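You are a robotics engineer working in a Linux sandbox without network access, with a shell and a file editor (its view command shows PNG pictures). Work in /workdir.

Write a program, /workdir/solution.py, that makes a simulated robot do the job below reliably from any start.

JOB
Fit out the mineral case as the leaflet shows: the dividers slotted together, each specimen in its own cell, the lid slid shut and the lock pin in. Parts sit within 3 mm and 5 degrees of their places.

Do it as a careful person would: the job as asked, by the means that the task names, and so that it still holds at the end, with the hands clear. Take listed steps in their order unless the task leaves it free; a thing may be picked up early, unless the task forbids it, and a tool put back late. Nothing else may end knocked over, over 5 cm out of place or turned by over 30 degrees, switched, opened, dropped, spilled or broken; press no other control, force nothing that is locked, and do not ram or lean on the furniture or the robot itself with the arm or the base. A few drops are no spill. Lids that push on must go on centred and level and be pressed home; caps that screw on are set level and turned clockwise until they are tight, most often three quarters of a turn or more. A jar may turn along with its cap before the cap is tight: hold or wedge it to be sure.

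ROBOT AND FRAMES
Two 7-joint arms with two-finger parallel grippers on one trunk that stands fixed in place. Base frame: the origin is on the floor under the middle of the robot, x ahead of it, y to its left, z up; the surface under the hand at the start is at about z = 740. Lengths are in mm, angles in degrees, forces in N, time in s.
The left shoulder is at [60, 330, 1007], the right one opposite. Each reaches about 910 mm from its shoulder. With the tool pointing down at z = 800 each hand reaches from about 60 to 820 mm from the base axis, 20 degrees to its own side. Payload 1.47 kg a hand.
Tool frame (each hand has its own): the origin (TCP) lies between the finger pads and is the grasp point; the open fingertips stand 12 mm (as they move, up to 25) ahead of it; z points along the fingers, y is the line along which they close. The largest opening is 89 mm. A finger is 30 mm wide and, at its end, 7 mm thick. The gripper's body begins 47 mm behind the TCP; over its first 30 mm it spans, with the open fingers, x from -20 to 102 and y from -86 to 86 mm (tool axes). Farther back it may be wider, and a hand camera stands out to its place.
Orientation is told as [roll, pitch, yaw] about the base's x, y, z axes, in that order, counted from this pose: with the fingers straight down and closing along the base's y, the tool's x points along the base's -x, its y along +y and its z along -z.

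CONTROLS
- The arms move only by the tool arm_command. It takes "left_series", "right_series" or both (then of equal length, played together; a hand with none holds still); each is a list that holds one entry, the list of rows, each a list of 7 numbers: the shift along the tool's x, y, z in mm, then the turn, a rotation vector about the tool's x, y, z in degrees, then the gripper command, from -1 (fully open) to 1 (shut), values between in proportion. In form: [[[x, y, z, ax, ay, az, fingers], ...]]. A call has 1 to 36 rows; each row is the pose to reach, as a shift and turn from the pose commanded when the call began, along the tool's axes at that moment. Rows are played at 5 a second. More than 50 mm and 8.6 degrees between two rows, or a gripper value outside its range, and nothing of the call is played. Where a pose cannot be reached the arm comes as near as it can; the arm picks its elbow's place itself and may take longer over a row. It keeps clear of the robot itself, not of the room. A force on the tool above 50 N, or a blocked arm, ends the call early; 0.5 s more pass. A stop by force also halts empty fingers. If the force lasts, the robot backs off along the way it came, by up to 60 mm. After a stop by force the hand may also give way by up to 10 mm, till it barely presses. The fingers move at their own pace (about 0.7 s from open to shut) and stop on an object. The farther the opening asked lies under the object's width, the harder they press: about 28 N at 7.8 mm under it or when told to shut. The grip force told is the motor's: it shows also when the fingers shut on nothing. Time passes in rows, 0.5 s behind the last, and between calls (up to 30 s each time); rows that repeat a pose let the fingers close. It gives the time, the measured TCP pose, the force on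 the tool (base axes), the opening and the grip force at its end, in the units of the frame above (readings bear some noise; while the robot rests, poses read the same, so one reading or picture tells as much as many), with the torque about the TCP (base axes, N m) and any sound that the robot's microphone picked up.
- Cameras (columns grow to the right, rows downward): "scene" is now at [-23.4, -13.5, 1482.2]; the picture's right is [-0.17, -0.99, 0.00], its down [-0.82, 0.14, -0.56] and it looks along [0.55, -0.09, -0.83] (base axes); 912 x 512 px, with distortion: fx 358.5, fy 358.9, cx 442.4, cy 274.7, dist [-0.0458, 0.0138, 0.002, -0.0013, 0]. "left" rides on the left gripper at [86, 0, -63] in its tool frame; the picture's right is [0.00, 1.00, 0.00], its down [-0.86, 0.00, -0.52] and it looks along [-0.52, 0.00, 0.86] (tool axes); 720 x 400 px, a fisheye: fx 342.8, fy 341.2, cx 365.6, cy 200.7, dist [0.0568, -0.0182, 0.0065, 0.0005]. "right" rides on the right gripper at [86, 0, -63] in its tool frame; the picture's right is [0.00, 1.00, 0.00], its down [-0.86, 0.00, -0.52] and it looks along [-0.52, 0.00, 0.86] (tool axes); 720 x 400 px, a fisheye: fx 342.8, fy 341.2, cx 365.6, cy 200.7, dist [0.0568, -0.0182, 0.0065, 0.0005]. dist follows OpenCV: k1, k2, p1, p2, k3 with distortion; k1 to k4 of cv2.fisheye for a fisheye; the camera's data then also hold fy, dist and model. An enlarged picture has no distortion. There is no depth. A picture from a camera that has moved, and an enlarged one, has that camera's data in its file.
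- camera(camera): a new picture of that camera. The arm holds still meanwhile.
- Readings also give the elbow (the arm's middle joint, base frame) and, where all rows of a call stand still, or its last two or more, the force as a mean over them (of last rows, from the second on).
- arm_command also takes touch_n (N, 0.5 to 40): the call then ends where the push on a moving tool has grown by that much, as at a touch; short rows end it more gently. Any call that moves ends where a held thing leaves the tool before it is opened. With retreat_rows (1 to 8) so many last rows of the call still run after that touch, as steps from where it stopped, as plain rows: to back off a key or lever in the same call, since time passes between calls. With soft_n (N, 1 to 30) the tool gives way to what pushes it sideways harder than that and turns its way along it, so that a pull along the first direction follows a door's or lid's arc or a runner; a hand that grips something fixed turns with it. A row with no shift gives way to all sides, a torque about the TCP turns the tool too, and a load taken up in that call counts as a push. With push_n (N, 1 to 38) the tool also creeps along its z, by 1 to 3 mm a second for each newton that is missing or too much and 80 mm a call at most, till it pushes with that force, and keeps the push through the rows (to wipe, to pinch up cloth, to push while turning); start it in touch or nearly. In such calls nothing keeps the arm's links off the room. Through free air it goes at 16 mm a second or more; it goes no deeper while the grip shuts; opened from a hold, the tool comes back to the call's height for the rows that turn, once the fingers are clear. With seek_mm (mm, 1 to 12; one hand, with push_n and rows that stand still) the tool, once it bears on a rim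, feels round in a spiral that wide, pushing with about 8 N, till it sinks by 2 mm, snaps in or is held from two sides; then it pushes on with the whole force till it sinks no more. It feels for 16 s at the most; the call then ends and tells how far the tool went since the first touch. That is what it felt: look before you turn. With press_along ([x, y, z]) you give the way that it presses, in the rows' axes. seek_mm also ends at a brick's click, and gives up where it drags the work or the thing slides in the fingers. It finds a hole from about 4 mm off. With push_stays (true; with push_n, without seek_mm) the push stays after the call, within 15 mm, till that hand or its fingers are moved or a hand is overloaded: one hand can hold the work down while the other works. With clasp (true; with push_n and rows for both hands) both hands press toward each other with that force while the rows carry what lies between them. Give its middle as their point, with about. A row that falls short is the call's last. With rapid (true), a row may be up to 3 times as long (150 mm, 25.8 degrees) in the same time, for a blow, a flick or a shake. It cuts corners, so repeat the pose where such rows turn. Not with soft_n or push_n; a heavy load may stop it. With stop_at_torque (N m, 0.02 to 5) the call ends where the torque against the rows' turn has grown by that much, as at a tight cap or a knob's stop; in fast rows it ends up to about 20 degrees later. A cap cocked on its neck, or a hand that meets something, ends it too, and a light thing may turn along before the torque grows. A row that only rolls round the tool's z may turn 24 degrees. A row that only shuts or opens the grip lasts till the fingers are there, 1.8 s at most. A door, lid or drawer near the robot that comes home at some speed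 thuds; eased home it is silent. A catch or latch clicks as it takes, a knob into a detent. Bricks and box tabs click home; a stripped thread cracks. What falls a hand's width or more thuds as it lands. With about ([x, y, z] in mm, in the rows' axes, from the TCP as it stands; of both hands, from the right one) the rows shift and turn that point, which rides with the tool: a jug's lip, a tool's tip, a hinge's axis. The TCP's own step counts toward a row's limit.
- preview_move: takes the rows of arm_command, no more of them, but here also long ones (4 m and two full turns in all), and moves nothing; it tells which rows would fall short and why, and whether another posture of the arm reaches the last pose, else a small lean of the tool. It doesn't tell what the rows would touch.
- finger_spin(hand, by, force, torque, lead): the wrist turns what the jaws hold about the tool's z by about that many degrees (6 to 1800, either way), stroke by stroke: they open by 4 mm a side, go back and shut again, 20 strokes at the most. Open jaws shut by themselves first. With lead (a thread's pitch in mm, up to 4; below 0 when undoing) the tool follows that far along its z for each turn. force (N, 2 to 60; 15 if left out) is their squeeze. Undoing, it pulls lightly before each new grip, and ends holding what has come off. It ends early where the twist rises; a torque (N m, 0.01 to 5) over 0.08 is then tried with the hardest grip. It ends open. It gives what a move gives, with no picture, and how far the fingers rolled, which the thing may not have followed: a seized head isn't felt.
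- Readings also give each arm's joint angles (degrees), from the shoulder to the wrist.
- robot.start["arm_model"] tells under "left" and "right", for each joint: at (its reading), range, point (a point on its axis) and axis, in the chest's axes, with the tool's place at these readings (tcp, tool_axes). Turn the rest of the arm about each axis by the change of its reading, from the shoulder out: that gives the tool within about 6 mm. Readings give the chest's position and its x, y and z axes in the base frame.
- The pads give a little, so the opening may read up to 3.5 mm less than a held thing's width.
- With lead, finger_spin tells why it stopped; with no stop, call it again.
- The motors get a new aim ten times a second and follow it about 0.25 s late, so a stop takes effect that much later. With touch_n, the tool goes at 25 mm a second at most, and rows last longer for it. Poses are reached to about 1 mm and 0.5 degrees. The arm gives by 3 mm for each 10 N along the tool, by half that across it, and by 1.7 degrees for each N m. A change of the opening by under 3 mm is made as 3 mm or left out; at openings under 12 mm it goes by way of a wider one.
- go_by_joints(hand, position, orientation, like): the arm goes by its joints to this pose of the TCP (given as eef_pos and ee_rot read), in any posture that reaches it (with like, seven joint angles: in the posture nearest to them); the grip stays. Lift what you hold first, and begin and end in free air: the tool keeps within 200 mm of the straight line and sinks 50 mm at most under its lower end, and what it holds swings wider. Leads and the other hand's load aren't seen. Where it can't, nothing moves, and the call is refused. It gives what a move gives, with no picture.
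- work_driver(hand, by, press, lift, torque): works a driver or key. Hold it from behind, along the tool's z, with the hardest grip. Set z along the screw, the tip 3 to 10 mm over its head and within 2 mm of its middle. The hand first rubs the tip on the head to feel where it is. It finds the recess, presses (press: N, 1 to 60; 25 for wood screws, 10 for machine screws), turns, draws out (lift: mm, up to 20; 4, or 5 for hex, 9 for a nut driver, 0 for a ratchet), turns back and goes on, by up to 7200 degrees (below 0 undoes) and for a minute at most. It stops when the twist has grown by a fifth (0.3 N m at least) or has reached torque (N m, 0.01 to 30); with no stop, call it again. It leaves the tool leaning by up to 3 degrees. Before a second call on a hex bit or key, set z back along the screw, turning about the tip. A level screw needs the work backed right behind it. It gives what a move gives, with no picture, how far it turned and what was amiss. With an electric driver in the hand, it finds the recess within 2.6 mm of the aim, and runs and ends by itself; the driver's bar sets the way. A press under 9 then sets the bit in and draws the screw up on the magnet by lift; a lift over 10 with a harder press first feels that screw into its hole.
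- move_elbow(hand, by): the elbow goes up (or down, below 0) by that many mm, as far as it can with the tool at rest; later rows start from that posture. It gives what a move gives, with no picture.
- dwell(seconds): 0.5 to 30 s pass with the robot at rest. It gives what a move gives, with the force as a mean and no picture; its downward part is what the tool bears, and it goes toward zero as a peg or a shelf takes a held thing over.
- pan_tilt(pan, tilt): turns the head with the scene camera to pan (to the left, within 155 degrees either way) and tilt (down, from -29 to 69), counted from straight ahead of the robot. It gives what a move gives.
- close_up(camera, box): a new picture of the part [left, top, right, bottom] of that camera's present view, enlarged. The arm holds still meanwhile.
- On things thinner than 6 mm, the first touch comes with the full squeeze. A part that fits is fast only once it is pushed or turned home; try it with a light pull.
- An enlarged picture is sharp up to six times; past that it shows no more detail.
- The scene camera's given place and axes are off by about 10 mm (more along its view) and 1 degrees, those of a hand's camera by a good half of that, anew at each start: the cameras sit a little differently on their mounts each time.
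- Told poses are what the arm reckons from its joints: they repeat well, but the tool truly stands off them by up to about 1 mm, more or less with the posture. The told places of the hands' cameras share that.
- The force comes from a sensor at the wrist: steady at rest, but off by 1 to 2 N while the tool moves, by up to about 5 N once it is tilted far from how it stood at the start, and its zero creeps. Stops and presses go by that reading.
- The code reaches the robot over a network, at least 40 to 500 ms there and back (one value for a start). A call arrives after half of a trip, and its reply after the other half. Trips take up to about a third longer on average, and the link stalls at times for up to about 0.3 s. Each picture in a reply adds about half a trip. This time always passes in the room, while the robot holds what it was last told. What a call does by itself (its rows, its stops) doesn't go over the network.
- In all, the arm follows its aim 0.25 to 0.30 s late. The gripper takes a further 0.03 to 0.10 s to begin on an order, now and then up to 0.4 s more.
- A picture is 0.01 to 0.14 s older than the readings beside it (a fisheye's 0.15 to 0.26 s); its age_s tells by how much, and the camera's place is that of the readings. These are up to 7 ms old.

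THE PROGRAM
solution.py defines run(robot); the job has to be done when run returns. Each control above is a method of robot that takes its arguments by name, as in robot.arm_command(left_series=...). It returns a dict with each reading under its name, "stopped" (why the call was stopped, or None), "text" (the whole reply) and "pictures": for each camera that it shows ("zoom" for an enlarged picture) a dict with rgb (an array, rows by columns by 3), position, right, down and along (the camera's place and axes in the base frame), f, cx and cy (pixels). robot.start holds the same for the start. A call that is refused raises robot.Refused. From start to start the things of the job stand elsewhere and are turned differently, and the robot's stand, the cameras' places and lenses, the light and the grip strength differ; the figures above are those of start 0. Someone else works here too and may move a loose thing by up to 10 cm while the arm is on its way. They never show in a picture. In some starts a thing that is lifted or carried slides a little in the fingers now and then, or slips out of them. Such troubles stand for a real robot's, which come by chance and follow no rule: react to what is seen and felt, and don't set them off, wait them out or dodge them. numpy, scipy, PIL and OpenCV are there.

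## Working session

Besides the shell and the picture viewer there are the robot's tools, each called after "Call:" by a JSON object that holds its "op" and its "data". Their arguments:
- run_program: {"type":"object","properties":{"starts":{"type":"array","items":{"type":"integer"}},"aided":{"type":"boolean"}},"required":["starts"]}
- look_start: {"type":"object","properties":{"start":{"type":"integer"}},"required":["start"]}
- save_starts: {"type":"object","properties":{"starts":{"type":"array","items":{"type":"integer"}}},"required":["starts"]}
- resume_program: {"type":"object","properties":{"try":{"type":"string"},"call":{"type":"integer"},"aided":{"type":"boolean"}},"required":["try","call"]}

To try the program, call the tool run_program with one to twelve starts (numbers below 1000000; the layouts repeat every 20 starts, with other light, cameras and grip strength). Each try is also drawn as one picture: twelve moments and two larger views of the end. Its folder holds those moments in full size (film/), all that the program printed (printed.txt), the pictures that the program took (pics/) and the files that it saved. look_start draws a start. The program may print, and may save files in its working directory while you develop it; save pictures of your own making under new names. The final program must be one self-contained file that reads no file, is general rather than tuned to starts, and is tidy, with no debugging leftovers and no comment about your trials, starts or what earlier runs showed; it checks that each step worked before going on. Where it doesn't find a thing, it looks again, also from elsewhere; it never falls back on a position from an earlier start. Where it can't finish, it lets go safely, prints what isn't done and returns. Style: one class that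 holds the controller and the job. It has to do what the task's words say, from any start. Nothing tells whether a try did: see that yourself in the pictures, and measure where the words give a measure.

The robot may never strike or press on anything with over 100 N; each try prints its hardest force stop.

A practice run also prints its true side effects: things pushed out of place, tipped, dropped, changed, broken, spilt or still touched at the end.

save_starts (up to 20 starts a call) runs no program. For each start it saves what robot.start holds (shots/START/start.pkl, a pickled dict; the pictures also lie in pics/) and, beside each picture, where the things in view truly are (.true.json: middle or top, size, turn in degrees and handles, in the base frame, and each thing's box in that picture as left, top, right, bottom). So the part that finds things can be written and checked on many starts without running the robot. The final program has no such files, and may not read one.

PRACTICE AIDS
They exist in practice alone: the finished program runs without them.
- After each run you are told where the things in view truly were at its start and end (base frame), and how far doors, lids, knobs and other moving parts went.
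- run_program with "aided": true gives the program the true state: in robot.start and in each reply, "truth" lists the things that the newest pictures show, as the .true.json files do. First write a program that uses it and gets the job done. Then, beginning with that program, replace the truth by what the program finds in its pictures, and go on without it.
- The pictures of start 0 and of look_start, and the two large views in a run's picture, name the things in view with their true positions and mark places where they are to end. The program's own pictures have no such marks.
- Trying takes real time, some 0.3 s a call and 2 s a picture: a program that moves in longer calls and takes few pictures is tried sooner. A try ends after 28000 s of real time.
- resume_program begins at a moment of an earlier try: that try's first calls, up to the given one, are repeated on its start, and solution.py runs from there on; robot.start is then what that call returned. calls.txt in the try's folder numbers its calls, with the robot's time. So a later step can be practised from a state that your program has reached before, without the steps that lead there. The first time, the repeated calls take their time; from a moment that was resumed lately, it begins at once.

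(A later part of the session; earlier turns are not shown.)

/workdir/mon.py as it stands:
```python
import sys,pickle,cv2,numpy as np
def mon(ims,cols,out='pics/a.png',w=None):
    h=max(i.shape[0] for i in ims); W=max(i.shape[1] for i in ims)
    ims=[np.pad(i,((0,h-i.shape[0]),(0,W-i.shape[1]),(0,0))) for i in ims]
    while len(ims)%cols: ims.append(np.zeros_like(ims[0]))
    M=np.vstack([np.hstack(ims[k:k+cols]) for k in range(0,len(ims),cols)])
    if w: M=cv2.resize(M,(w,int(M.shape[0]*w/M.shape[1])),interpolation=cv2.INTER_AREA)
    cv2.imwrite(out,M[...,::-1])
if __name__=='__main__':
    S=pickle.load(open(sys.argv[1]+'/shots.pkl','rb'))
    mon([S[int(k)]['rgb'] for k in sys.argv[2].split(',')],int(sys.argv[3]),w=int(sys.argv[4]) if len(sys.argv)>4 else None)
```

Call:
{"op": "run_program", "data": {"starts": [88,89,90,91,92,93,94,95,96,97,98,99]}}

```text
start 88: the program ran to its end; ended at 1030 s after 540 calls; force stops 0; side effects: none; picture: runs/063_start88/film.png
truly, at the start (base frame, mm): mineral case middle [536.0, -159.0, 765.0], turned -87.0 degrees; short divider middle [390.0, -427.0, 757.0], turned -103.0 degrees; short divider middle [419.0, -434.0, 757.0], turned -103.0 degrees; short divider middle [448.0, -441.0, 757.0], turned -103.0 degrees; long divider middle [477.0, -447.0, 757.0], turned -103.0 degrees; long divider middle [507.0, -454.0, 757.0], turned -103.0 degrees; pyrite specimen middle [427.0, 339.0, 755.0], turned 51.0 degrees; malachite specimen middle [670.0, 235.0, 755.0], turned -96.0 degrees; quartz specimen middle [656.0, 312.0, 755.0], turned 118.0 degrees; garnet specimen middle [696.0, -135.0, 753.0], turned -154.0 degrees; lapis specimen middle [389.0, -33.0, 754.0], turned 174.0 degrees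; calcite specimen middle [675.0, 22.0, 753.0], turned -66.0 degrees; obsidian specimen middle [560.0, 83.0, 755.0], turned -103.0 degrees; sulphur specimen middle [393.0, 231.0, 755.0], turned -100.0 degrees; amethyst specimen middle [469.0, 130.0, 755.0], turned -30.0 degrees; galena specimen middle [491.0, 215.0, 754.0], turned -135.0 degrees
truly, at the end (base frame, mm): mineral case middle [535.0, -161.0, 765.0], turned -87.0 degrees; short divider middle [538.0, -211.0, 757.0], turned 3.0 degrees; short divider middle [532.0, -103.0, 757.0], turned 3.0 degrees; short divider middle [535.0, -157.0, 757.0], turned 3.0 degrees; long divider middle [562.0, -156.0, 757.0], turned 93.0 degrees; long divider middle [508.0, -159.0, 757.0], turned 93.0 degrees; pyrite specimen middle [586.0, -74.0, 762.0], turned -88.0 degrees; malachite specimen middle [588.0, -128.0, 762.0], turned -87.0 degrees; quartz specimen middle [590.0, -182.0, 762.0], turned -87.0 degrees; garnet specimen middle [594.0, -235.0, 760.0], turned -87.0 degrees; lapis specimen middle [531.0, -77.0, 761.0], turned -87.0 degrees; calcite specimen middle [534.0, -131.0, 760.0], turned -87.0 degrees; obsidian specimen middle [537.0, -184.0, 762.0], turned -87.0 degrees; sulphur specimen middle [540.0, -238.0, 762.0], turned -87.0 degrees; amethyst specimen middle [477.0, -79.0, 762.0], turned -87.0 degrees; galena specimen middle [480.0, -133.0, 761.0], turned -87.0 degrees
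place_specimen('quartz',): the fingers missed it.
place_specimen('lapis',): it does not go into its cell.
The case is fitted out and locked.

start 89: the program ran to its end; ended at 1218 s after 639 calls; force stops 0; side effects: none; picture: runs/063_start89/film.png
truly, at the start (base frame, mm): mineral case middle [469.0, -219.0, 765.0], turned -90.0 degrees; short divider middle [264.0, -481.0, 757.0], turned -91.0 degrees; short divider middle [294.0, -481.0, 757.0], turned -91.0 degrees; short divider middle [324.0, -482.0, 757.0], turned -91.0 degrees; long divider middle [354.0, -483.0, 757.0], turned -91.0 degrees; long divider middle [384.0, -483.0, 757.0], turned -91.0 degrees; pyrite specimen middle [313.0, -40.0, 755.0], turned 166.0 degrees; malachite specimen middle [619.0, 146.0, 755.0], turned -45.0 degrees; quartz specimen middle [278.0, 44.0, 755.0], turned 107.0 degrees; garnet specimen middle [313.0, -182.0, 753.0], turned -137.0 degrees; lapis specimen middle [277.0, -297.0, 754.0], turned -74.0 degrees; calcite specimen middle [534.0, 96.0, 753.0], turned -57.0 degrees; obsidian specimen middle [421.0, -47.0, 755.0], turned 57.0 degrees; sulphur specimen middle [545.0, 315.0, 755.0], turned -4.0 degrees; amethyst specimen middle [629.0, 274.0, 755.0], turned 56.0 degrees; galena specimen middle [609.0, -141.0, 754.0], turned -175.0 degrees
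truly, at the end (base frame, mm): mineral case middle [470.0, -219.0, 765.0], turned -90.0 degrees; short divider middle [470.0, -269.0, 757.0], turned -180.0 degrees; short divider middle [470.0, -161.0, 757.0], turned 0.0 degrees; short divider middle [470.0, -215.0, 757.0], turned 0.0 degrees; long divider middle [443.0, -215.0, 757.0], turned 90.0 degrees; long divider middle [497.0, -215.0, 757.0], turned 90.0 degrees; pyrite specimen middle [524.0, -135.0, 762.0], turned -90.0 degrees; malachite specimen middle [524.0, -189.0, 762.0], turned -90.0 degrees; quartz specimen middle [524.0, -243.0, 762.0], turned -90.0 degrees; garnet specimen middle [525.0, -297.0, 760.0], turned -90.0 degrees; lapis specimen middle [471.0, -134.0, 761.0], turned -90.0 degrees; calcite specimen middle [471.0, -189.0, 760.0], turned -90.0 degrees; obsidian specimen middle [471.0, -241.0, 762.0], turned -90.0 degrees; sulphur specimen middle [471.0, -297.0, 762.0], turned -91.0 degrees; amethyst specimen middle [416.0, -135.0, 762.0], turned -90.0 degrees; galena specimen middle [416.0, -189.0, 761.0], turned -90.0 degrees
seat_divider(4,): it was lost on the way.
place_specimen('pyrite',): the fingers missed it.
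place_specimen('lapis',): it does not go into its cell.
slide_lid(): it was lost on the way.
The case is fitted out and locked.

start 90: the program ran to its end; ended at 1319 s after 675 calls; force stops 0; side effects: none; picture: runs/063_start90/film.png
truly, at the start (base frame, mm): mineral case middle [697.0, -207.0, 765.0], turned 112.0 degrees; short divider middle [448.0, -505.0, 757.0], turned -104.0 degrees; short divider middle [477.0, -512.0, 757.0], turned -104.0 degrees; short divider middle [506.0, -519.0, 757.0], turned -104.0 degrees; long divider middle [535.0, -526.0, 757.0], turned -104.0 degrees; long divider middle [564.0, -534.0, 757.0], turned -104.0 degrees; pyrite specimen middle [509.0, 291.0, 755.0], turned -67.0 degrees; malachite specimen middle [741.0, 134.0, 755.0], turned 60.0 degrees; quartz specimen middle [412.0, 208.0, 755.0], turned 59.0 degrees; garnet specimen middle [426.0, -224.0, 753.0], turned -74.0 degrees; lapis specimen middle [499.0, 17.0, 754.0], turned -40.0 degrees; calcite specimen middle [727.0, 33.0, 753.0], turned -101.0 degrees; obsidian specimen middle [540.0, 124.0, 755.0], turned -93.0 degrees; sulphur specimen middle [702.0, 252.0, 755.0], turned -23.0 degrees; amethyst specimen middle [669.0, 159.0, 755.0], turned 87.0 degrees; galena specimen middle [518.0, -169.0, 754.0], turned 91.0 degrees
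truly, at the end (base frame, mm): mineral case middle [640.0, -187.0, 765.0], turned 112.0 degrees; short divider middle [622.0, -139.0, 757.0], turned 22.0 degrees; short divider middle [662.0, -240.0, 757.0], turned 22.0 degrees; short divider middle [642.0, -190.0, 757.0], turned 22.0 degrees; long divider middle [667.0, -180.0, 757.0], turned 112.0 degrees; long divider middle [617.0, -200.0, 757.0], turned 112.0 degrees; pyrite specimen middle [623.0, -285.0, 762.0], turned 112.0 degrees; malachite specimen middle [602.0, -234.0, 762.0], turned 112.0 degrees; quartz specimen middle [581.0, -185.0, 762.0], turned 112.0 degrees; garnet specimen middle [562.0, -134.0, 760.0], turned 112.0 degrees; lapis specimen middle [672.0, -265.0, 761.0], turned 112.0 degrees; calcite specimen middle [652.0, -214.0, 760.0], turned 111.0 degrees; obsidian specimen middle [632.0, -164.0, 762.0], turned 111.0 degrees; sulphur specimen middle [612.0, -115.0, 762.0], turned 111.0 degrees; amethyst specimen middle [722.0, -246.0, 762.0], turned 114.0 degrees; galena specimen middle [703.0, -195.0, 761.0], turned 112.0 degrees
place_specimen('amethyst',): it was lost on the way.
place_specimen('amethyst',): it was lost on the way.
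lock_lid(): it was lost as it was lifted.
The case is fitted out and locked.

start 91: the program ran to its end; ended at 1016 s after 531 calls; force stops 0; side effects: none; picture: runs/063_start91/film.png
truly, at the start (base frame, mm): mineral case middle [449.0, -150.0, 765.0], turned -87.0 degrees; short divider middle [290.0, -445.0, 757.0], turned -90.0 degrees; short divider middle [320.0, -445.0, 757.0], turned -90.0 degrees; short divider middle [350.0, -445.0, 757.0], turned -90.0 degrees; long divider middle [380.0, -445.0, 757.0], turned -90.0 degrees; long divider middle [410.0, -445.0, 757.0], turned -90.0 degrees; pyrite specimen middle [300.0, 372.0, 755.0], turned -5.0 degrees; malachite specimen middle [359.0, 191.0, 755.0], turned 64.0 degrees; quartz specimen middle [538.0, 179.0, 755.0], turned -62.0 degrees; garnet specimen middle [332.0, 75.0, 753.0], turned 101.0 degrees; lapis specimen middle [287.0, -50.0, 754.0], turned 15.0 degrees; calcite specimen middle [524.0, 88.0, 753.0], turned -101.0 degrees; obsidian specimen middle [443.0, 162.0, 755.0], turned -84.0 degrees; sulphur specimen middle [595.0, 257.0, 755.0], turned 169.0 degrees; amethyst specimen middle [513.0, 318.0, 755.0], turned -15.0 degrees; galena specimen middle [594.0, -14.0, 754.0], turned 5.0 degrees
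truly, at the end (base frame, mm): mineral case middle [458.0, 31.0, 765.0], turned -107.0 degrees; short divider middle [444.0, -17.0, 757.0], turned -17.0 degrees; short divider middle [475.0, 86.0, 757.0], turned -17.0 degrees; short divider middle [459.0, 34.0, 757.0], turned -17.0 degrees; long divider middle [433.0, 42.0, 757.0], turned 73.0 degrees; long divider middle [486.0, 26.0, 757.0], turned 73.0 degrees; pyrite specimen middle [535.0, 95.0, 762.0], turned -107.0 degrees; malachite specimen middle [519.0, 45.0, 762.0], turned -106.0 degrees; quartz specimen middle [504.0, -8.0, 762.0], turned -107.0 degrees; garnet specimen middle [488.0, -60.0, 760.0], turned -107.0 degrees; lapis specimen middle [483.0, 111.0, 761.0], turned -108.0 degrees; calcite specimen middle [467.0, 60.0, 760.0], turned -107.0 degrees; obsidian specimen middle [452.0, 8.0, 762.0], turned -107.0 degrees; sulphur specimen middle [436.0, -44.0, 762.0], turned -107.0 degrees; amethyst specimen middle [432.0, 127.0, 762.0], turned -106.0 degrees; galena specimen middle [417.0, 75.0, 761.0], turned -108.0 degrees
The case is fitted out and locked.

start 92: the program ran to its end; ended at 1051 s after 522 calls; force stops 0; side effects: none; picture: runs/063_start92/film.png
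truly, at the start (base frame, mm): mineral case middle [542.0, -240.0, 765.0], turned -178.0 degrees; short divider middle [321.0, -477.0, 757.0], turned -88.0 degrees; short divider middle [351.0, -476.0, 757.0], turned -88.0 degrees; short divider middle [381.0, -475.0, 757.0], turned -88.0 degrees; long divider middle [411.0, -474.0, 757.0], turned -88.0 degrees; long divider middle [441.0, -473.0, 757.0], turned -88.0 degrees; pyrite specimen middle [498.0, 58.0, 755.0], turned -71.0 degrees; malachite specimen middle [324.0, 130.0, 755.0], turned 50.0 degrees; quartz specimen middle [423.0, 37.0, 755.0], turned -101.0 degrees; garnet specimen middle [528.0, -100.0, 753.0], turned -8.0 degrees; lapis specimen middle [443.0, 235.0, 754.0], turned -60.0 degrees; calcite specimen middle [604.0, 24.0, 753.0], turned -109.0 degrees; obsidian specimen middle [321.0, 49.0, 755.0], turned 162.0 degrees; sulphur specimen middle [365.0, -119.0, 755.0], turned 178.0 degrees; amethyst specimen middle [457.0, 152.0, 755.0], turned -46.0 degrees; galena specimen middle [581.0, 166.0, 754.0], turned 161.0 degrees
truly, at the end (base frame, mm): mineral case middle [501.0, -185.0, 765.0], turned 112.0 degrees; short divider middle [481.0, -139.0, 757.0], turned 22.0 degrees; short divider middle [523.0, -238.0, 757.0], turned 22.0 degrees; short divider middle [502.0, -189.0, 757.0], turned 22.0 degrees; long divider middle [527.0, -178.0, 757.0], turned -68.0 degrees; long divider middle [477.0, -199.0, 757.0], turned -68.0 degrees; pyrite specimen middle [483.0, -284.0, 762.0], turned 112.0 degrees; malachite specimen middle [463.0, -235.0, 762.0], turned 113.0 degrees; quartz specimen middle [442.0, -184.0, 762.0], turned 113.0 degrees; garnet specimen middle [420.0, -135.0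, 760.0], turned 112.0 degrees; lapis specimen middle [533.0, -264.0, 761.0], turned 112.0 degrees; calcite specimen middle [513.0, -214.0, 760.0], turned 112.0 degrees; obsidian specimen middle [491.0, -163.0, 762.0], turned 112.0 degrees; sulphur specimen middle [470.0, -114.0, 762.0], turned 112.0 degrees; amethyst specimen middle [582.0, -244.0, 762.0], turned 112.0 degrees; galena specimen middle [563.0, -193.0, 761.0], turned 112.0 degrees
The case is fitted out and locked.

start 93: the program ran to its end; ended at 1476 s after 833 calls; force stops 0; side effects: none; picture: runs/063_start93/film.png
truly, at the start (base frame, mm): mineral case middle [599.0, -166.0, 765.0], turned 165.0 degrees; short divider middle [402.0, -444.0, 757.0], turned -89.0 degrees; short divider middle [432.0, -443.0, 757.0], turned -89.0 degrees; short divider middle [462.0, -442.0, 757.0], turned -89.0 degrees; long divider middle [492.0, -441.0, 757.0], turned -89.0 degrees; long divider middle [522.0, -441.0, 757.0], turned -89.0 degrees; pyrite specimen middle [712.0, 330.0, 755.0], turned 19.0 degrees; malachite specimen middle [415.0, 171.0, 755.0], turned 173.0 degrees; quartz specimen middle [532.0, 280.0, 755.0], turned -134.0 degrees; garnet specimen middle [818.0, -38.0, 753.0], turned -74.0 degrees; lapis specimen middle [434.0, 14.0, 754.0], turned -136.0 degrees; calcite specimen middle [571.0, 15.0, 753.0], turned -77.0 degrees; obsidian specimen middle [625.0, 364.0, 755.0], turned 99.0 degrees; sulphur specimen middle [481.0, 195.0, 755.0], turned -179.0 degrees; amethyst specimen middle [427.0, 351.0, 755.0], turned -80.0 degrees; galena specimen middle [528.0, 88.0, 754.0], turned 165.0 degrees
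truly, at the end (base frame, mm): mineral case middle [512.0, -163.0, 765.0], turned 109.0 degrees; short divider middle [494.0, -115.0, 757.0], turned 19.0 degrees; short divider middle [513.0, -167.0, 757.0], turned 19.0 degrees; short divider middle [530.0, -218.0, 757.0], turned 19.0 degrees; long divider middle [538.0, -158.0, 757.0], turned -71.0 degrees; long divider middle [487.0, -175.0, 757.0], turned -71.0 degrees; pyrite specimen middle [488.0, -260.0, 762.0], turned 108.0 degrees; malachite specimen middle [470.0, -210.0, 762.0], turned 109.0 degrees; quartz specimen middle [452.0, -159.0, 762.0], turned 109.0 degrees; garnet specimen middle [434.0, -108.0, 760.0], turned 109.0 degrees; lapis specimen middle [539.0, -243.0, 761.0], turned 108.0 degrees; calcite specimen middle [522.0, -192.0, 760.0], turned 108.0 degrees; obsidian specimen middle [503.0, -142.0, 762.0], turned 110.0 degrees; sulphur specimen middle [485.0, -90.0, 762.0], turned 109.0 degrees; amethyst specimen middle [590.0, -226.0, 762.0], turned 109.0 degrees; galena specimen middle [572.0, -175.0, 761.0], turned 108.0 degrees
seat_divider(4,): it was lost as it was lifted.
place_specimen('pyrite',): it was lost on the way.
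lock_lid(): the fingers met something on their way down.
lock_lid(): it was lost on the way.
lock_lid(): it was lost on the way.
The case is fitted out and locked.

start 94: the program ran to its end; ended at 1043 s after 552 calls; force stops 0; side effects: none; picture: runs/063_start94/film.png
truly, at the start (base frame, mm): mineral case middle [591.0, -205.0, 765.0], turned -91.0 degrees; short divider middle [440.0, -461.0, 757.0], turned -91.0 degrees; short divider middle [470.0, -462.0, 757.0], turned -91.0 degrees; short divider middle [500.0, -462.0, 757.0], turned -91.0 degrees; long divider middle [530.0, -463.0, 757.0], turned -91.0 degrees; long divider middle [560.0, -464.0, 757.0], turned -91.0 degrees; pyrite specimen middle [615.0, 326.0, 755.0], turned -53.0 degrees; malachite specimen middle [568.0, 102.0, 755.0], turned 94.0 degrees; quartz specimen middle [530.0, 278.0, 755.0], turned -147.0 degrees; garnet specimen middle [634.0, -11.0, 753.0], turned -92.0 degrees; lapis specimen middle [460.0, 19.0, 754.0], turned -44.0 degrees; calcite specimen middle [671.0, 81.0, 753.0], turned -58.0 degrees; obsidian specimen middle [523.0, 196.0, 755.0], turned -70.0 degrees; sulphur specimen middle [436.0, -92.0, 755.0], turned 83.0 degrees; amethyst specimen middle [743.0, -22.0, 755.0], turned -36.0 degrees; galena specimen middle [741.0, -245.0, 754.0], turned -43.0 degrees
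truly, at the end (base frame, mm): mineral case middle [593.0, -204.0, 765.0], turned -91.0 degrees; short divider middle [591.0, -255.0, 757.0], turned -1.0 degrees; short divider middle [594.0, -147.0, 757.0], turned -1.0 degrees; short divider middle [593.0, -201.0, 757.0], turned -1.0 degrees; long divider middle [620.0, -202.0, 757.0], turned 89.0 degrees; long divider middle [565.0, -201.0, 757.0], turned 89.0 degrees; pyrite specimen middle [649.0, -121.0, 762.0], turned -92.0 degrees; malachite specimen middle [647.0, -176.0, 762.0], turned -91.0 degrees; quartz specimen middle [646.0, -230.0, 762.0], turned -91.0 degrees; garnet specimen middle [645.0, -284.0, 760.0], turned -92.0 degrees; lapis specimen middle [594.0, -120.0, 761.0], turned -92.0 degrees; calcite specimen middle [593.0, -174.0, 760.0], turned -92.0 degrees; obsidian specimen middle [592.0, -228.0, 762.0], turned -92.0 degrees; sulphur specimen middle [591.0, -282.0, 762.0], turned -92.0 degrees; amethyst specimen middle [541.0, -119.0, 762.0], turned -91.0 degrees; galena specimen middle [539.0, -173.0, 761.0], turned -92.0 degrees
The case is fitted out and locked.

start 95: the program ran to its end; ended at 907 s after 480 calls; force stops 0; side effects: none; picture: runs/063_start95/film.png
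truly, at the start (base frame, mm): mineral case middle [455.0, -66.0, 765.0], turned -88.0 degrees; short divider middle [272.0, -388.0, 757.0], turned -92.0 degrees; short divider middle [302.0, -390.0, 757.0], turned -92.0 degrees; short divider middle [332.0, -391.0, 757.0], turned -92.0 degrees; long divider middle [362.0, -392.0, 757.0], turned -92.0 degrees; long divider middle [392.0, -393.0, 757.0], turned -92.0 degrees; pyrite specimen middle [413.0, 415.0, 755.0], turned -106.0 degrees; malachite specimen middle [614.0, 368.0, 755.0], turned -28.0 degrees; quartz specimen middle [454.0, 129.0, 755.0], turned -50.0 degrees; garnet specimen middle [287.0, -165.0, 753.0], turned -168.0 degrees; lapis specimen middle [612.0, 14.0, 754.0], turned 5.0 degrees; calcite specimen middle [540.0, 138.0, 753.0], turned -127.0 degrees; obsidian specimen middle [351.0, 141.0, 755.0], turned 64.0 degrees; sulphur specimen middle [261.0, 137.0, 755.0], turned 117.0 degrees; amethyst specimen middle [498.0, 381.0, 755.0], turned -38.0 degrees; galena specimen middle [353.0, 251.0, 754.0], turned -153.0 degrees
truly, at the end (base frame, mm): mineral case middle [455.0, -65.0, 765.0], turned -89.0 degrees; short divider middle [456.0, -116.0, 757.0], turned 1.0 degrees; short divider middle [455.0, -62.0, 757.0], turned 2.0 degrees; short divider middle [453.0, -8.0, 757.0], turned 1.0 degrees; long divider middle [428.0, -63.0, 757.0], turned 91.0 degrees; long divider middle [482.0, -61.0, 757.0], turned 91.0 degrees; pyrite specimen middle [507.0, 20.0, 762.0], turned -89.0 degrees; malachite specimen middle [508.0, -33.0, 762.0], turned -89.0 degrees; quartz specimen middle [510.0, -87.0, 762.0], turned -89.0 degrees; garnet specimen middle [511.0, -142.0, 760.0], turned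 -88.0 degrees; lapis specimen middle [453.0, 19.0, 761.0], turned -89.0 degrees; calcite specimen middle [455.0, -35.0, 760.0], turned -88.0 degrees; obsidian specimen middle [455.0, -88.0, 762.0], turned -88.0 degrees; sulphur specimen middle [457.0, -143.0, 762.0], turned -89.0 degrees; amethyst specimen middle [399.0, 18.0, 762.0], turned -89.0 degrees; galena specimen middle [400.0, -36.0, 761.0], turned -89.0 degrees
place_specimen('calcite',): the fingers missed it.
The case is fitted out and locked.

start 96: the program ran to its end; ended at 1222 s after 634 calls; force stops 0; side effects: none; picture: runs/063_start96/film.png
truly, at the start (base frame, mm): mineral case middle [544.0, -114.0, 765.0], turned -179.0 degrees; short divider middle [429.0, -333.0, 757.0], turned -91.0 degrees; short divider middle [459.0, -334.0, 757.0], turned -91.0 degrees; short divider middle [489.0, -334.0, 757.0], turned -91.0 degrees; long divider middle [519.0, -335.0, 757.0], turned -91.0 degrees; long divider middle [549.0, -335.0, 757.0], turned -91.0 degrees; pyrite specimen middle [455.0, 482.0, 755.0], turned -43.0 degrees; malachite specimen middle [725.0, -35.0, 755.0], turned -27.0 degrees; quartz specimen middle [661.0, 374.0, 755.0], turned 156.0 degrees; garnet specimen middle [741.0, 375.0, 753.0], turned -128.0 degrees; lapis specimen middle [484.0, 392.0, 754.0], turned -37.0 degrees; calcite specimen middle [712.0, 197.0, 753.0], turned -62.0 degrees; obsidian specimen middle [636.0, 133.0, 755.0], turned -180.0 degrees; sulphur specimen middle [509.0, 164.0, 755.0], turned -46.0 degrees; amethyst specimen middle [746.0, 462.0, 755.0], turned -44.0 degrees; galena specimen middle [469.0, 292.0, 754.0], turned -140.0 degrees
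truly, at the end (base frame, mm): mineral case middle [566.0, 106.0, 765.0], turned -108.0 degrees; short divider middle [550.0, 57.0, 757.0], turned 162.0 degrees; short divider middle [583.0, 160.0, 757.0], turned 162.0 degrees; short divider middle [567.0, 109.0, 757.0], turned 162.0 degrees; long divider middle [593.0, 100.0, 757.0], turned 72.0 degrees; long divider middle [541.0, 117.0, 757.0], turned 73.0 degrees; pyrite specimen middle [643.0, 169.0, 762.0], turned -108.0 degrees; malachite specimen middle [626.0, 118.0, 762.0], turned -108.0 degrees; quartz specimen middle [610.0, 66.0, 762.0], turned -108.0 degrees; garnet specimen middle [594.0, 15.0, 760.0], turned -108.0 degrees; lapis specimen middle [591.0, 186.0, 761.0], turned -108.0 degrees; calcite specimen middle [575.0, 134.0, 760.0], turned -108.0 degrees; obsidian specimen middle [558.0, 83.0, 762.0], turned -108.0 degrees; sulphur specimen middle [542.0, 32.0, 762.0], turned -108.0 degrees; amethyst specimen middle [540.0, 202.0, 762.0], turned -108.0 degrees; galena specimen middle [524.0, 151.0, 761.0], turned -108.0 degrees
The case is fitted out and locked.

start 97: the program ran to its end; ended at 981 s after 494 calls; force stops 0; side effects: none; picture: runs/063_start97/film.png
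truly, at the start (base frame, mm): mineral case middle [493.0, -201.0, 765.0], turned -95.0 degrees; short divider middle [326.0, -496.0, 757.0], turned -87.0 degrees; short divider middle [356.0, -494.0, 757.0], turned -87.0 degrees; short divider middle [386.0, -492.0, 757.0], turned -87.0 degrees; long divider middle [416.0, -491.0, 757.0], turned -87.0 degrees; long divider middle [446.0, -489.0, 757.0], turned -87.0 degrees; pyrite specimen middle [563.0, 322.0, 755.0], turned 120.0 degrees; malachite specimen middle [350.0, -18.0, 755.0], turned 135.0 degrees; quartz specimen middle [548.0, 127.0, 755.0], turned -64.0 degrees; garnet specimen middle [448.0, 6.0, 753.0], turned 157.0 degrees; lapis specimen middle [367.0, 216.0, 754.0], turned -133.0 degrees; calcite specimen middle [569.0, 48.0, 753.0], turned -86.0 degrees; obsidian specimen middle [472.0, 280.0, 755.0], turned -110.0 degrees; sulphur specimen middle [670.0, 118.0, 755.0], turned -155.0 degrees; amethyst specimen middle [647.0, -182.0, 755.0], turned 76.0 degrees; galena specimen middle [431.0, 90.0, 754.0], turned -145.0 degrees
truly, at the end (base frame, mm): mineral case middle [495.0, -201.0, 765.0], turned -95.0 degrees; short divider middle [490.0, -251.0, 757.0], turned -5.0 degrees; short divider middle [495.0, -198.0, 757.0], turned -6.0 degrees; short divider middle [500.0, -144.0, 757.0], turned -5.0 degrees; long divider middle [468.0, -195.0, 757.0], turned 85.0 degrees; long divider middle [522.0, -200.0, 757.0], turned 85.0 degrees; pyrite specimen middle [557.0, -123.0, 762.0], turned -96.0 degrees; malachite specimen middle [551.0, -176.0, 762.0], turned -95.0 degrees; quartz specimen middle [547.0, -230.0, 762.0], turned -96.0 degrees; garnet specimen middle [542.0, -284.0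, 760.0], turned -96.0 degrees; lapis specimen middle [502.0, -117.0, 761.0], turned -96.0 degrees; calcite specimen middle [498.0, -171.0, 760.0], turned -96.0 degrees; obsidian specimen middle [493.0, -226.0, 762.0], turned -95.0 degrees; sulphur specimen middle [488.0, -279.0, 762.0], turned -98.0 degrees; amethyst specimen middle [449.0, -113.0, 762.0], turned -96.0 degrees; galena specimen middle [444.0, -166.0, 761.0], turned -96.0 degrees
place_specimen('calcite',): the fingers missed it.
The case is fitted out and locked.

start 98: the program ran to its end; ended at 805 s after 479 calls; force stops 0; side effects: none; picture: runs/063_start98/film.png
truly, at the start (base frame, mm): mineral case middle [529.0, -209.0, 765.0], turned -85.0 degrees; short divider middle [352.0, -523.0, 757.0], turned -88.0 degrees; short divider middle [382.0, -522.0, 757.0], turned -88.0 degrees; short divider middle [412.0, -521.0, 757.0], turned -88.0 degrees; long divider middle [442.0, -520.0, 757.0], turned -88.0 degrees; long divider middle [472.0, -519.0, 757.0], turned -88.0 degrees; pyrite specimen middle [625.0, 301.0, 755.0], turned -36.0 degrees; malachite specimen middle [322.0, 86.0, 755.0], turned 161.0 degrees; quartz specimen middle [404.0, 152.0, 755.0], turned 79.0 degrees; garnet specimen middle [334.0, -292.0, 753.0], turned 126.0 degrees; lapis specimen middle [374.0, -207.0, 754.0], turned -123.0 degrees; calcite specimen middle [474.0, 79.0, 753.0], turned -105.0 degrees; obsidian specimen middle [472.0, 301.0, 755.0], turned -13.0 degrees; sulphur specimen middle [587.0, -29.0, 755.0], turned 107.0 degrees; amethyst specimen middle [491.0, -8.0, 755.0], turned -111.0 degrees; galena specimen middle [479.0, 219.0, 754.0], turned 28.0 degrees
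truly, at the end (base frame, mm): mineral case middle [530.0, -209.0, 765.0], turned -86.0 degrees; short divider middle [534.0, -259.0, 757.0], turned 4.0 degrees; short divider middle [525.0, -151.0, 757.0], turned 4.0 degrees; short divider middle [529.0, -205.0, 757.0], turned 4.0 degrees; long divider middle [502.0, -207.0, 757.0], turned 94.0 degrees; long divider middle [556.0, -203.0, 757.0], turned 94.0 degrees; pyrite specimen middle [577.0, -121.0, 762.0], turned -87.0 degrees; malachite specimen middle [581.0, -175.0, 762.0], turned -86.0 degrees; quartz specimen middle [586.0, -229.0, 762.0], turned -85.0 degrees; garnet specimen middle [589.0, -283.0, 760.0], turned -86.0 degrees; lapis specimen middle [524.0, -125.0, 761.0], turned -86.0 degrees; calcite specimen middle [527.0, -179.0, 760.0], turned -86.0 degrees; obsidian specimen middle [531.0, -233.0, 762.0], turned -86.0 degrees; sulphur specimen middle [536.0, -286.0, 762.0], turned -86.0 degrees; amethyst specimen middle [470.0, -129.0, 762.0], turned -86.0 degrees; galena specimen middle [474.0, -183.0, 761.0], turned -86.0 degrees
The case is fitted out and locked.

start 99: the program ran to its end; ended at 985 s after 528 calls; force stops 0; side effects: none; picture: runs/063_start99/film.png
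truly, at the start (base frame, mm): mineral case middle [364.0, -158.0, 765.0], turned -179.0 degrees; short divider middle [292.0, -377.0, 757.0], turned -92.0 degrees; short divider middle [321.0, -378.0, 757.0], turned -92.0 degrees; short divider middle [351.0, -379.0, 757.0], turned -92.0 degrees; long divider middle [381.0, -380.0, 757.0], turned -92.0 degrees; long divider middle [411.0, -381.0, 757.0], turned -92.0 degrees; pyrite specimen middle [465.0, 319.0, 755.0], turned -101.0 degrees; malachite specimen middle [442.0, 232.0, 755.0], turned 40.0 degrees; quartz specimen middle [320.0, 224.0, 755.0], turned -126.0 degrees; garnet specimen middle [518.0, -2.0, 753.0], turned -108.0 degrees; lapis specimen middle [615.0, -9.0, 754.0], turned 78.0 degrees; calcite specimen middle [420.0, 48.0, 753.0], turned -114.0 degrees; obsidian specimen middle [371.0, 415.0, 755.0], turned 64.0 degrees; sulphur specimen middle [345.0, 133.0, 755.0], turned 107.0 degrees; amethyst specimen middle [570.0, 342.0, 755.0], turned -147.0 degrees; galena specimen middle [336.0, 18.0, 754.0], turned 51.0 degrees
truly, at the end (base frame, mm): mineral case middle [402.0, -138.0, 765.0], turned -108.0 degrees; short divider middle [386.0, -186.0, 757.0], turned 162.0 degrees; short divider middle [420.0, -83.0, 757.0], turned 162.0 degrees; short divider middle [403.0, -134.0, 757.0], turned 162.0 degrees; long divider middle [377.0, -126.0, 757.0], turned 72.0 degrees; long divider middle [429.0, -143.0, 757.0], turned 72.0 degrees; pyrite specimen middle [479.0, -74.0, 762.0], turned -110.0 degrees; malachite specimen middle [463.0, -126.0, 762.0], turned -108.0 degrees; quartz specimen middle [445.0, -178.0, 762.0], turned -108.0 degrees; garnet specimen middle [429.0, -229.0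, 760.0], turned -109.0 degrees; lapis specimen middle [428.0, -57.0, 761.0], turned -109.0 degrees; calcite specimen middle [411.0, -109.0, 760.0], turned -109.0 degrees; obsidian specimen middle [395.0, -160.0, 762.0], turned -108.0 degrees; sulphur specimen middle [377.0, -211.0, 762.0], turned -109.0 degrees; amethyst specimen middle [377.0, -41.0, 762.0], turned -108.0 degrees; galena specimen middle [360.0, -91.0, 761.0], turned -108.0 degrees
lock_lid(): the fingers met something on their way down.
The case is fitted out and locked.
```

```bash
cd /workdir && cat ends.py && python3 ends.py 063 && ls runs | tail -15 && cmp solution.py main063.py && echo same && ls runs/063_start88
```

```text
import sys,glob,cv2,numpy as np
from mon import mon
ims=[]
for d in sorted(sum((glob.glob(f'runs/{a}*') for a in sys.argv[1:]),[])):
    fs=sorted([f for f in glob.glob(d+'/pics/*.png') if f.endswith(('_left.png','_right.png'))],key=lambda f:int(f.split('/')[-1].split('_')[0]))
    im=cv2.imread(fs[-1])[...,::-1].copy(); cv2.putText(im,d.split('/')[-1],(10,390),0,0.8,(255,255,0),2); ims.append(im); print(fs[-1])
mon(ims,3,w=2000)
runs/063_start88/pics/587_right.png
runs/063_start89/pics/686_right.png
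runs/063_start90/pics/719_right.png
runs/063_start91/pics/576_left.png
runs/063_start92/pics/571_right.png
runs/063_start93/pics/880_right.png
runs/063_start94/pics/597_right.png
runs/063_start95/pics/526_right.png
runs/063_start96/pics/678_left.png
runs/063_start97/pics/541_right.png
runs/063_start98/pics/522_right.png
runs/063_start99/pics/573_right.png
062_start112
062_start114
062_start118
063_start88
063_start89
063_start90
063_start91
063_start92
063_start93
063_start94
063_start95
063_start96
063_start97
063_start98
063_start99
same
calls.txt
film
film.png
pics
printed.txt
solution.py
```

View /workdir/pics/a.png

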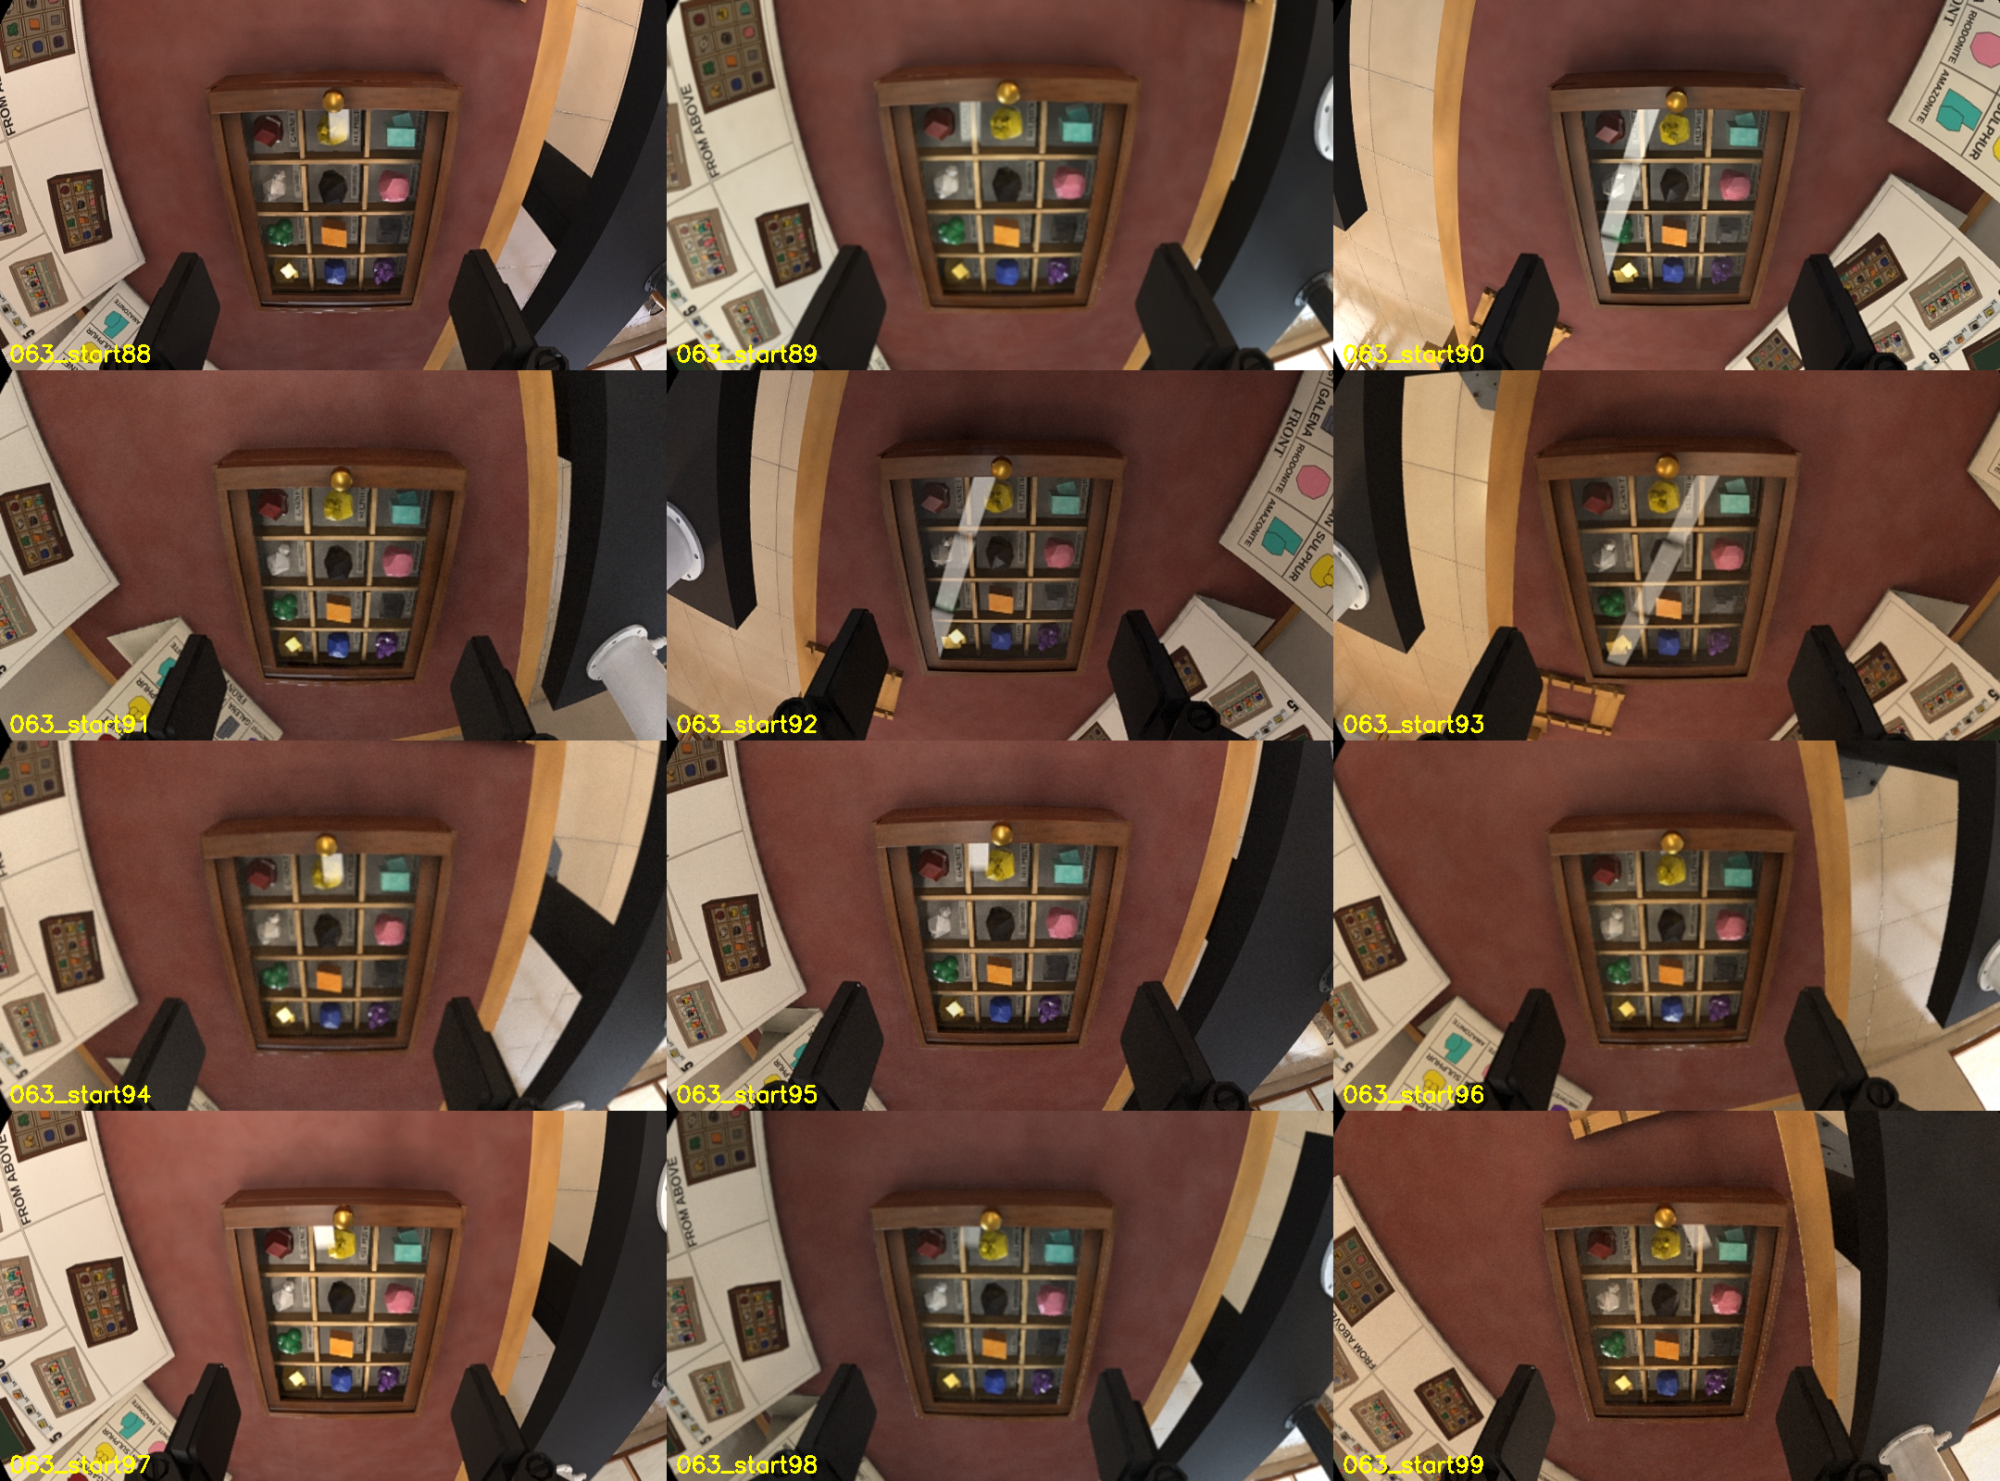

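```bash
cd /workdir && for d in runs/063_*; do echo "== $d"; cat $d/printed.txt; done; ls; ls runs/063_start88/film; tail -5 runs/063_start88/calls.txt
```

```text
== runs/063_start88
place_specimen('quartz',): the fingers missed it.
place_specimen('lapis',): it does not go into its cell.
The case is fitted out and locked.
== runs/063_start89
seat_divider(4,): it was lost on the way.
place_specimen('pyrite',): the fingers missed it.
place_specimen('lapis',): it does not go into its cell.
slide_lid(): it was lost on the way.
The case is fitted out and locked.
== runs/063_start90
place_specimen('amethyst',): it was lost on the way.
place_specimen('amethyst',): it was lost on the way.
lock_lid(): it was lost as it was lifted.
The case is fitted out and locked.
== runs/063_start91
The case is fitted out and locked.
== runs/063_start92
The case is fitted out and locked.
== runs/063_start93
seat_divider(4,): it was lost as it was lifted.
place_specimen('pyrite',): it was lost on the way.
lock_lid(): the fingers met something on their way down.
lock_lid(): it was lost on the way.
lock_lid(): it was lost on the way.
The case is fitted out and locked.
== runs/063_start94
The case is fitted out and locked.
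== runs/063_start95
place_specimen('calcite',): the fingers missed it.
The case is fitted out and locked.
== runs/063_start96
The case is fitted out and locked.
== runs/063_start97
place_specimen('calcite',): the fingers missed it.
The case is fitted out and locked.
== runs/063_start98
The case is fitted out and locked.
== runs/063_start99
lock_lid(): the fingers met something on their way down.
The case is fitted out and locked.
__pycache__
ba.py
build.sh
colours.pkl
dev.py
drop.py
dsets.py
e1.py
e2.py
e3.py
e4.py
e5.py
e6.py
e7.py
e8.py
e9.py
ed.py
ends.py
f2.py
f3.py
fit.py
ik.py
lab.py
lay.py
lg
lq
main.py
main045.py
main057.py
main063.py
mon.py
off.py
p1.py
p2.py
p3.py
p4.py
p5.py
pics
r1.py
r10.py
r11.py
r12.py
r13.py
r14.py
r15.py
r2.py
r3.py
r4.py
r5.py
r6.py
r7.py
r8.py
r9.py
refit.pkl
refit0.pkl
roams.pkl
roams2.pkl
runs
s1.py
s2.py
s3.py
s3_0.txt
s3_1.txt
s4.py
s5.py
s6.py
s7.py
s8.py
shots
sides.pkl
sides44.pkl
sm
sol_drop.py
sol_mix.py
solution.py
src
sroam0.pkl
sroam1.pkl
start0
state.pkl
survey.pkl
t1.py
t10.py
t11.py
t12.py
t13.py
t14.py
t15.py
t16.py
t17.py
t18.py
t19.py
t2.py
t20.py
t21.py
t22.py
t23.py
t24.py
t25.py
t26.py
t3.py
t4.py
t5.py
t6.py
t7.py
t8.py
t9.py
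u1.py
u2.py
u3.py
unfound.pkl
unfound_true.pkl
v.py
w1.py
w10.py
w11.py
w12.py
w13.py
w14.py
w15.py
w16.py
w17.py
w18.py
w19.py
w2.py
w3.py
w4.py
w5.py
w6.py
w7.py
w8.py
w9.py
xs.py
00_0s.png
01_42s.png
02_72s.png
03_132s.png
04_220s.png
05_346s.png
06_436s.png
07_576s.png
08_654s.png
09_780s.png
10_918s.png
11_1030s.png
536 1023.2 s arm_command
537 1024.4 s dwell
538 1024.7 s camera
539 1028.2 s arm_command
540 1029.8 s go_by_joints
```

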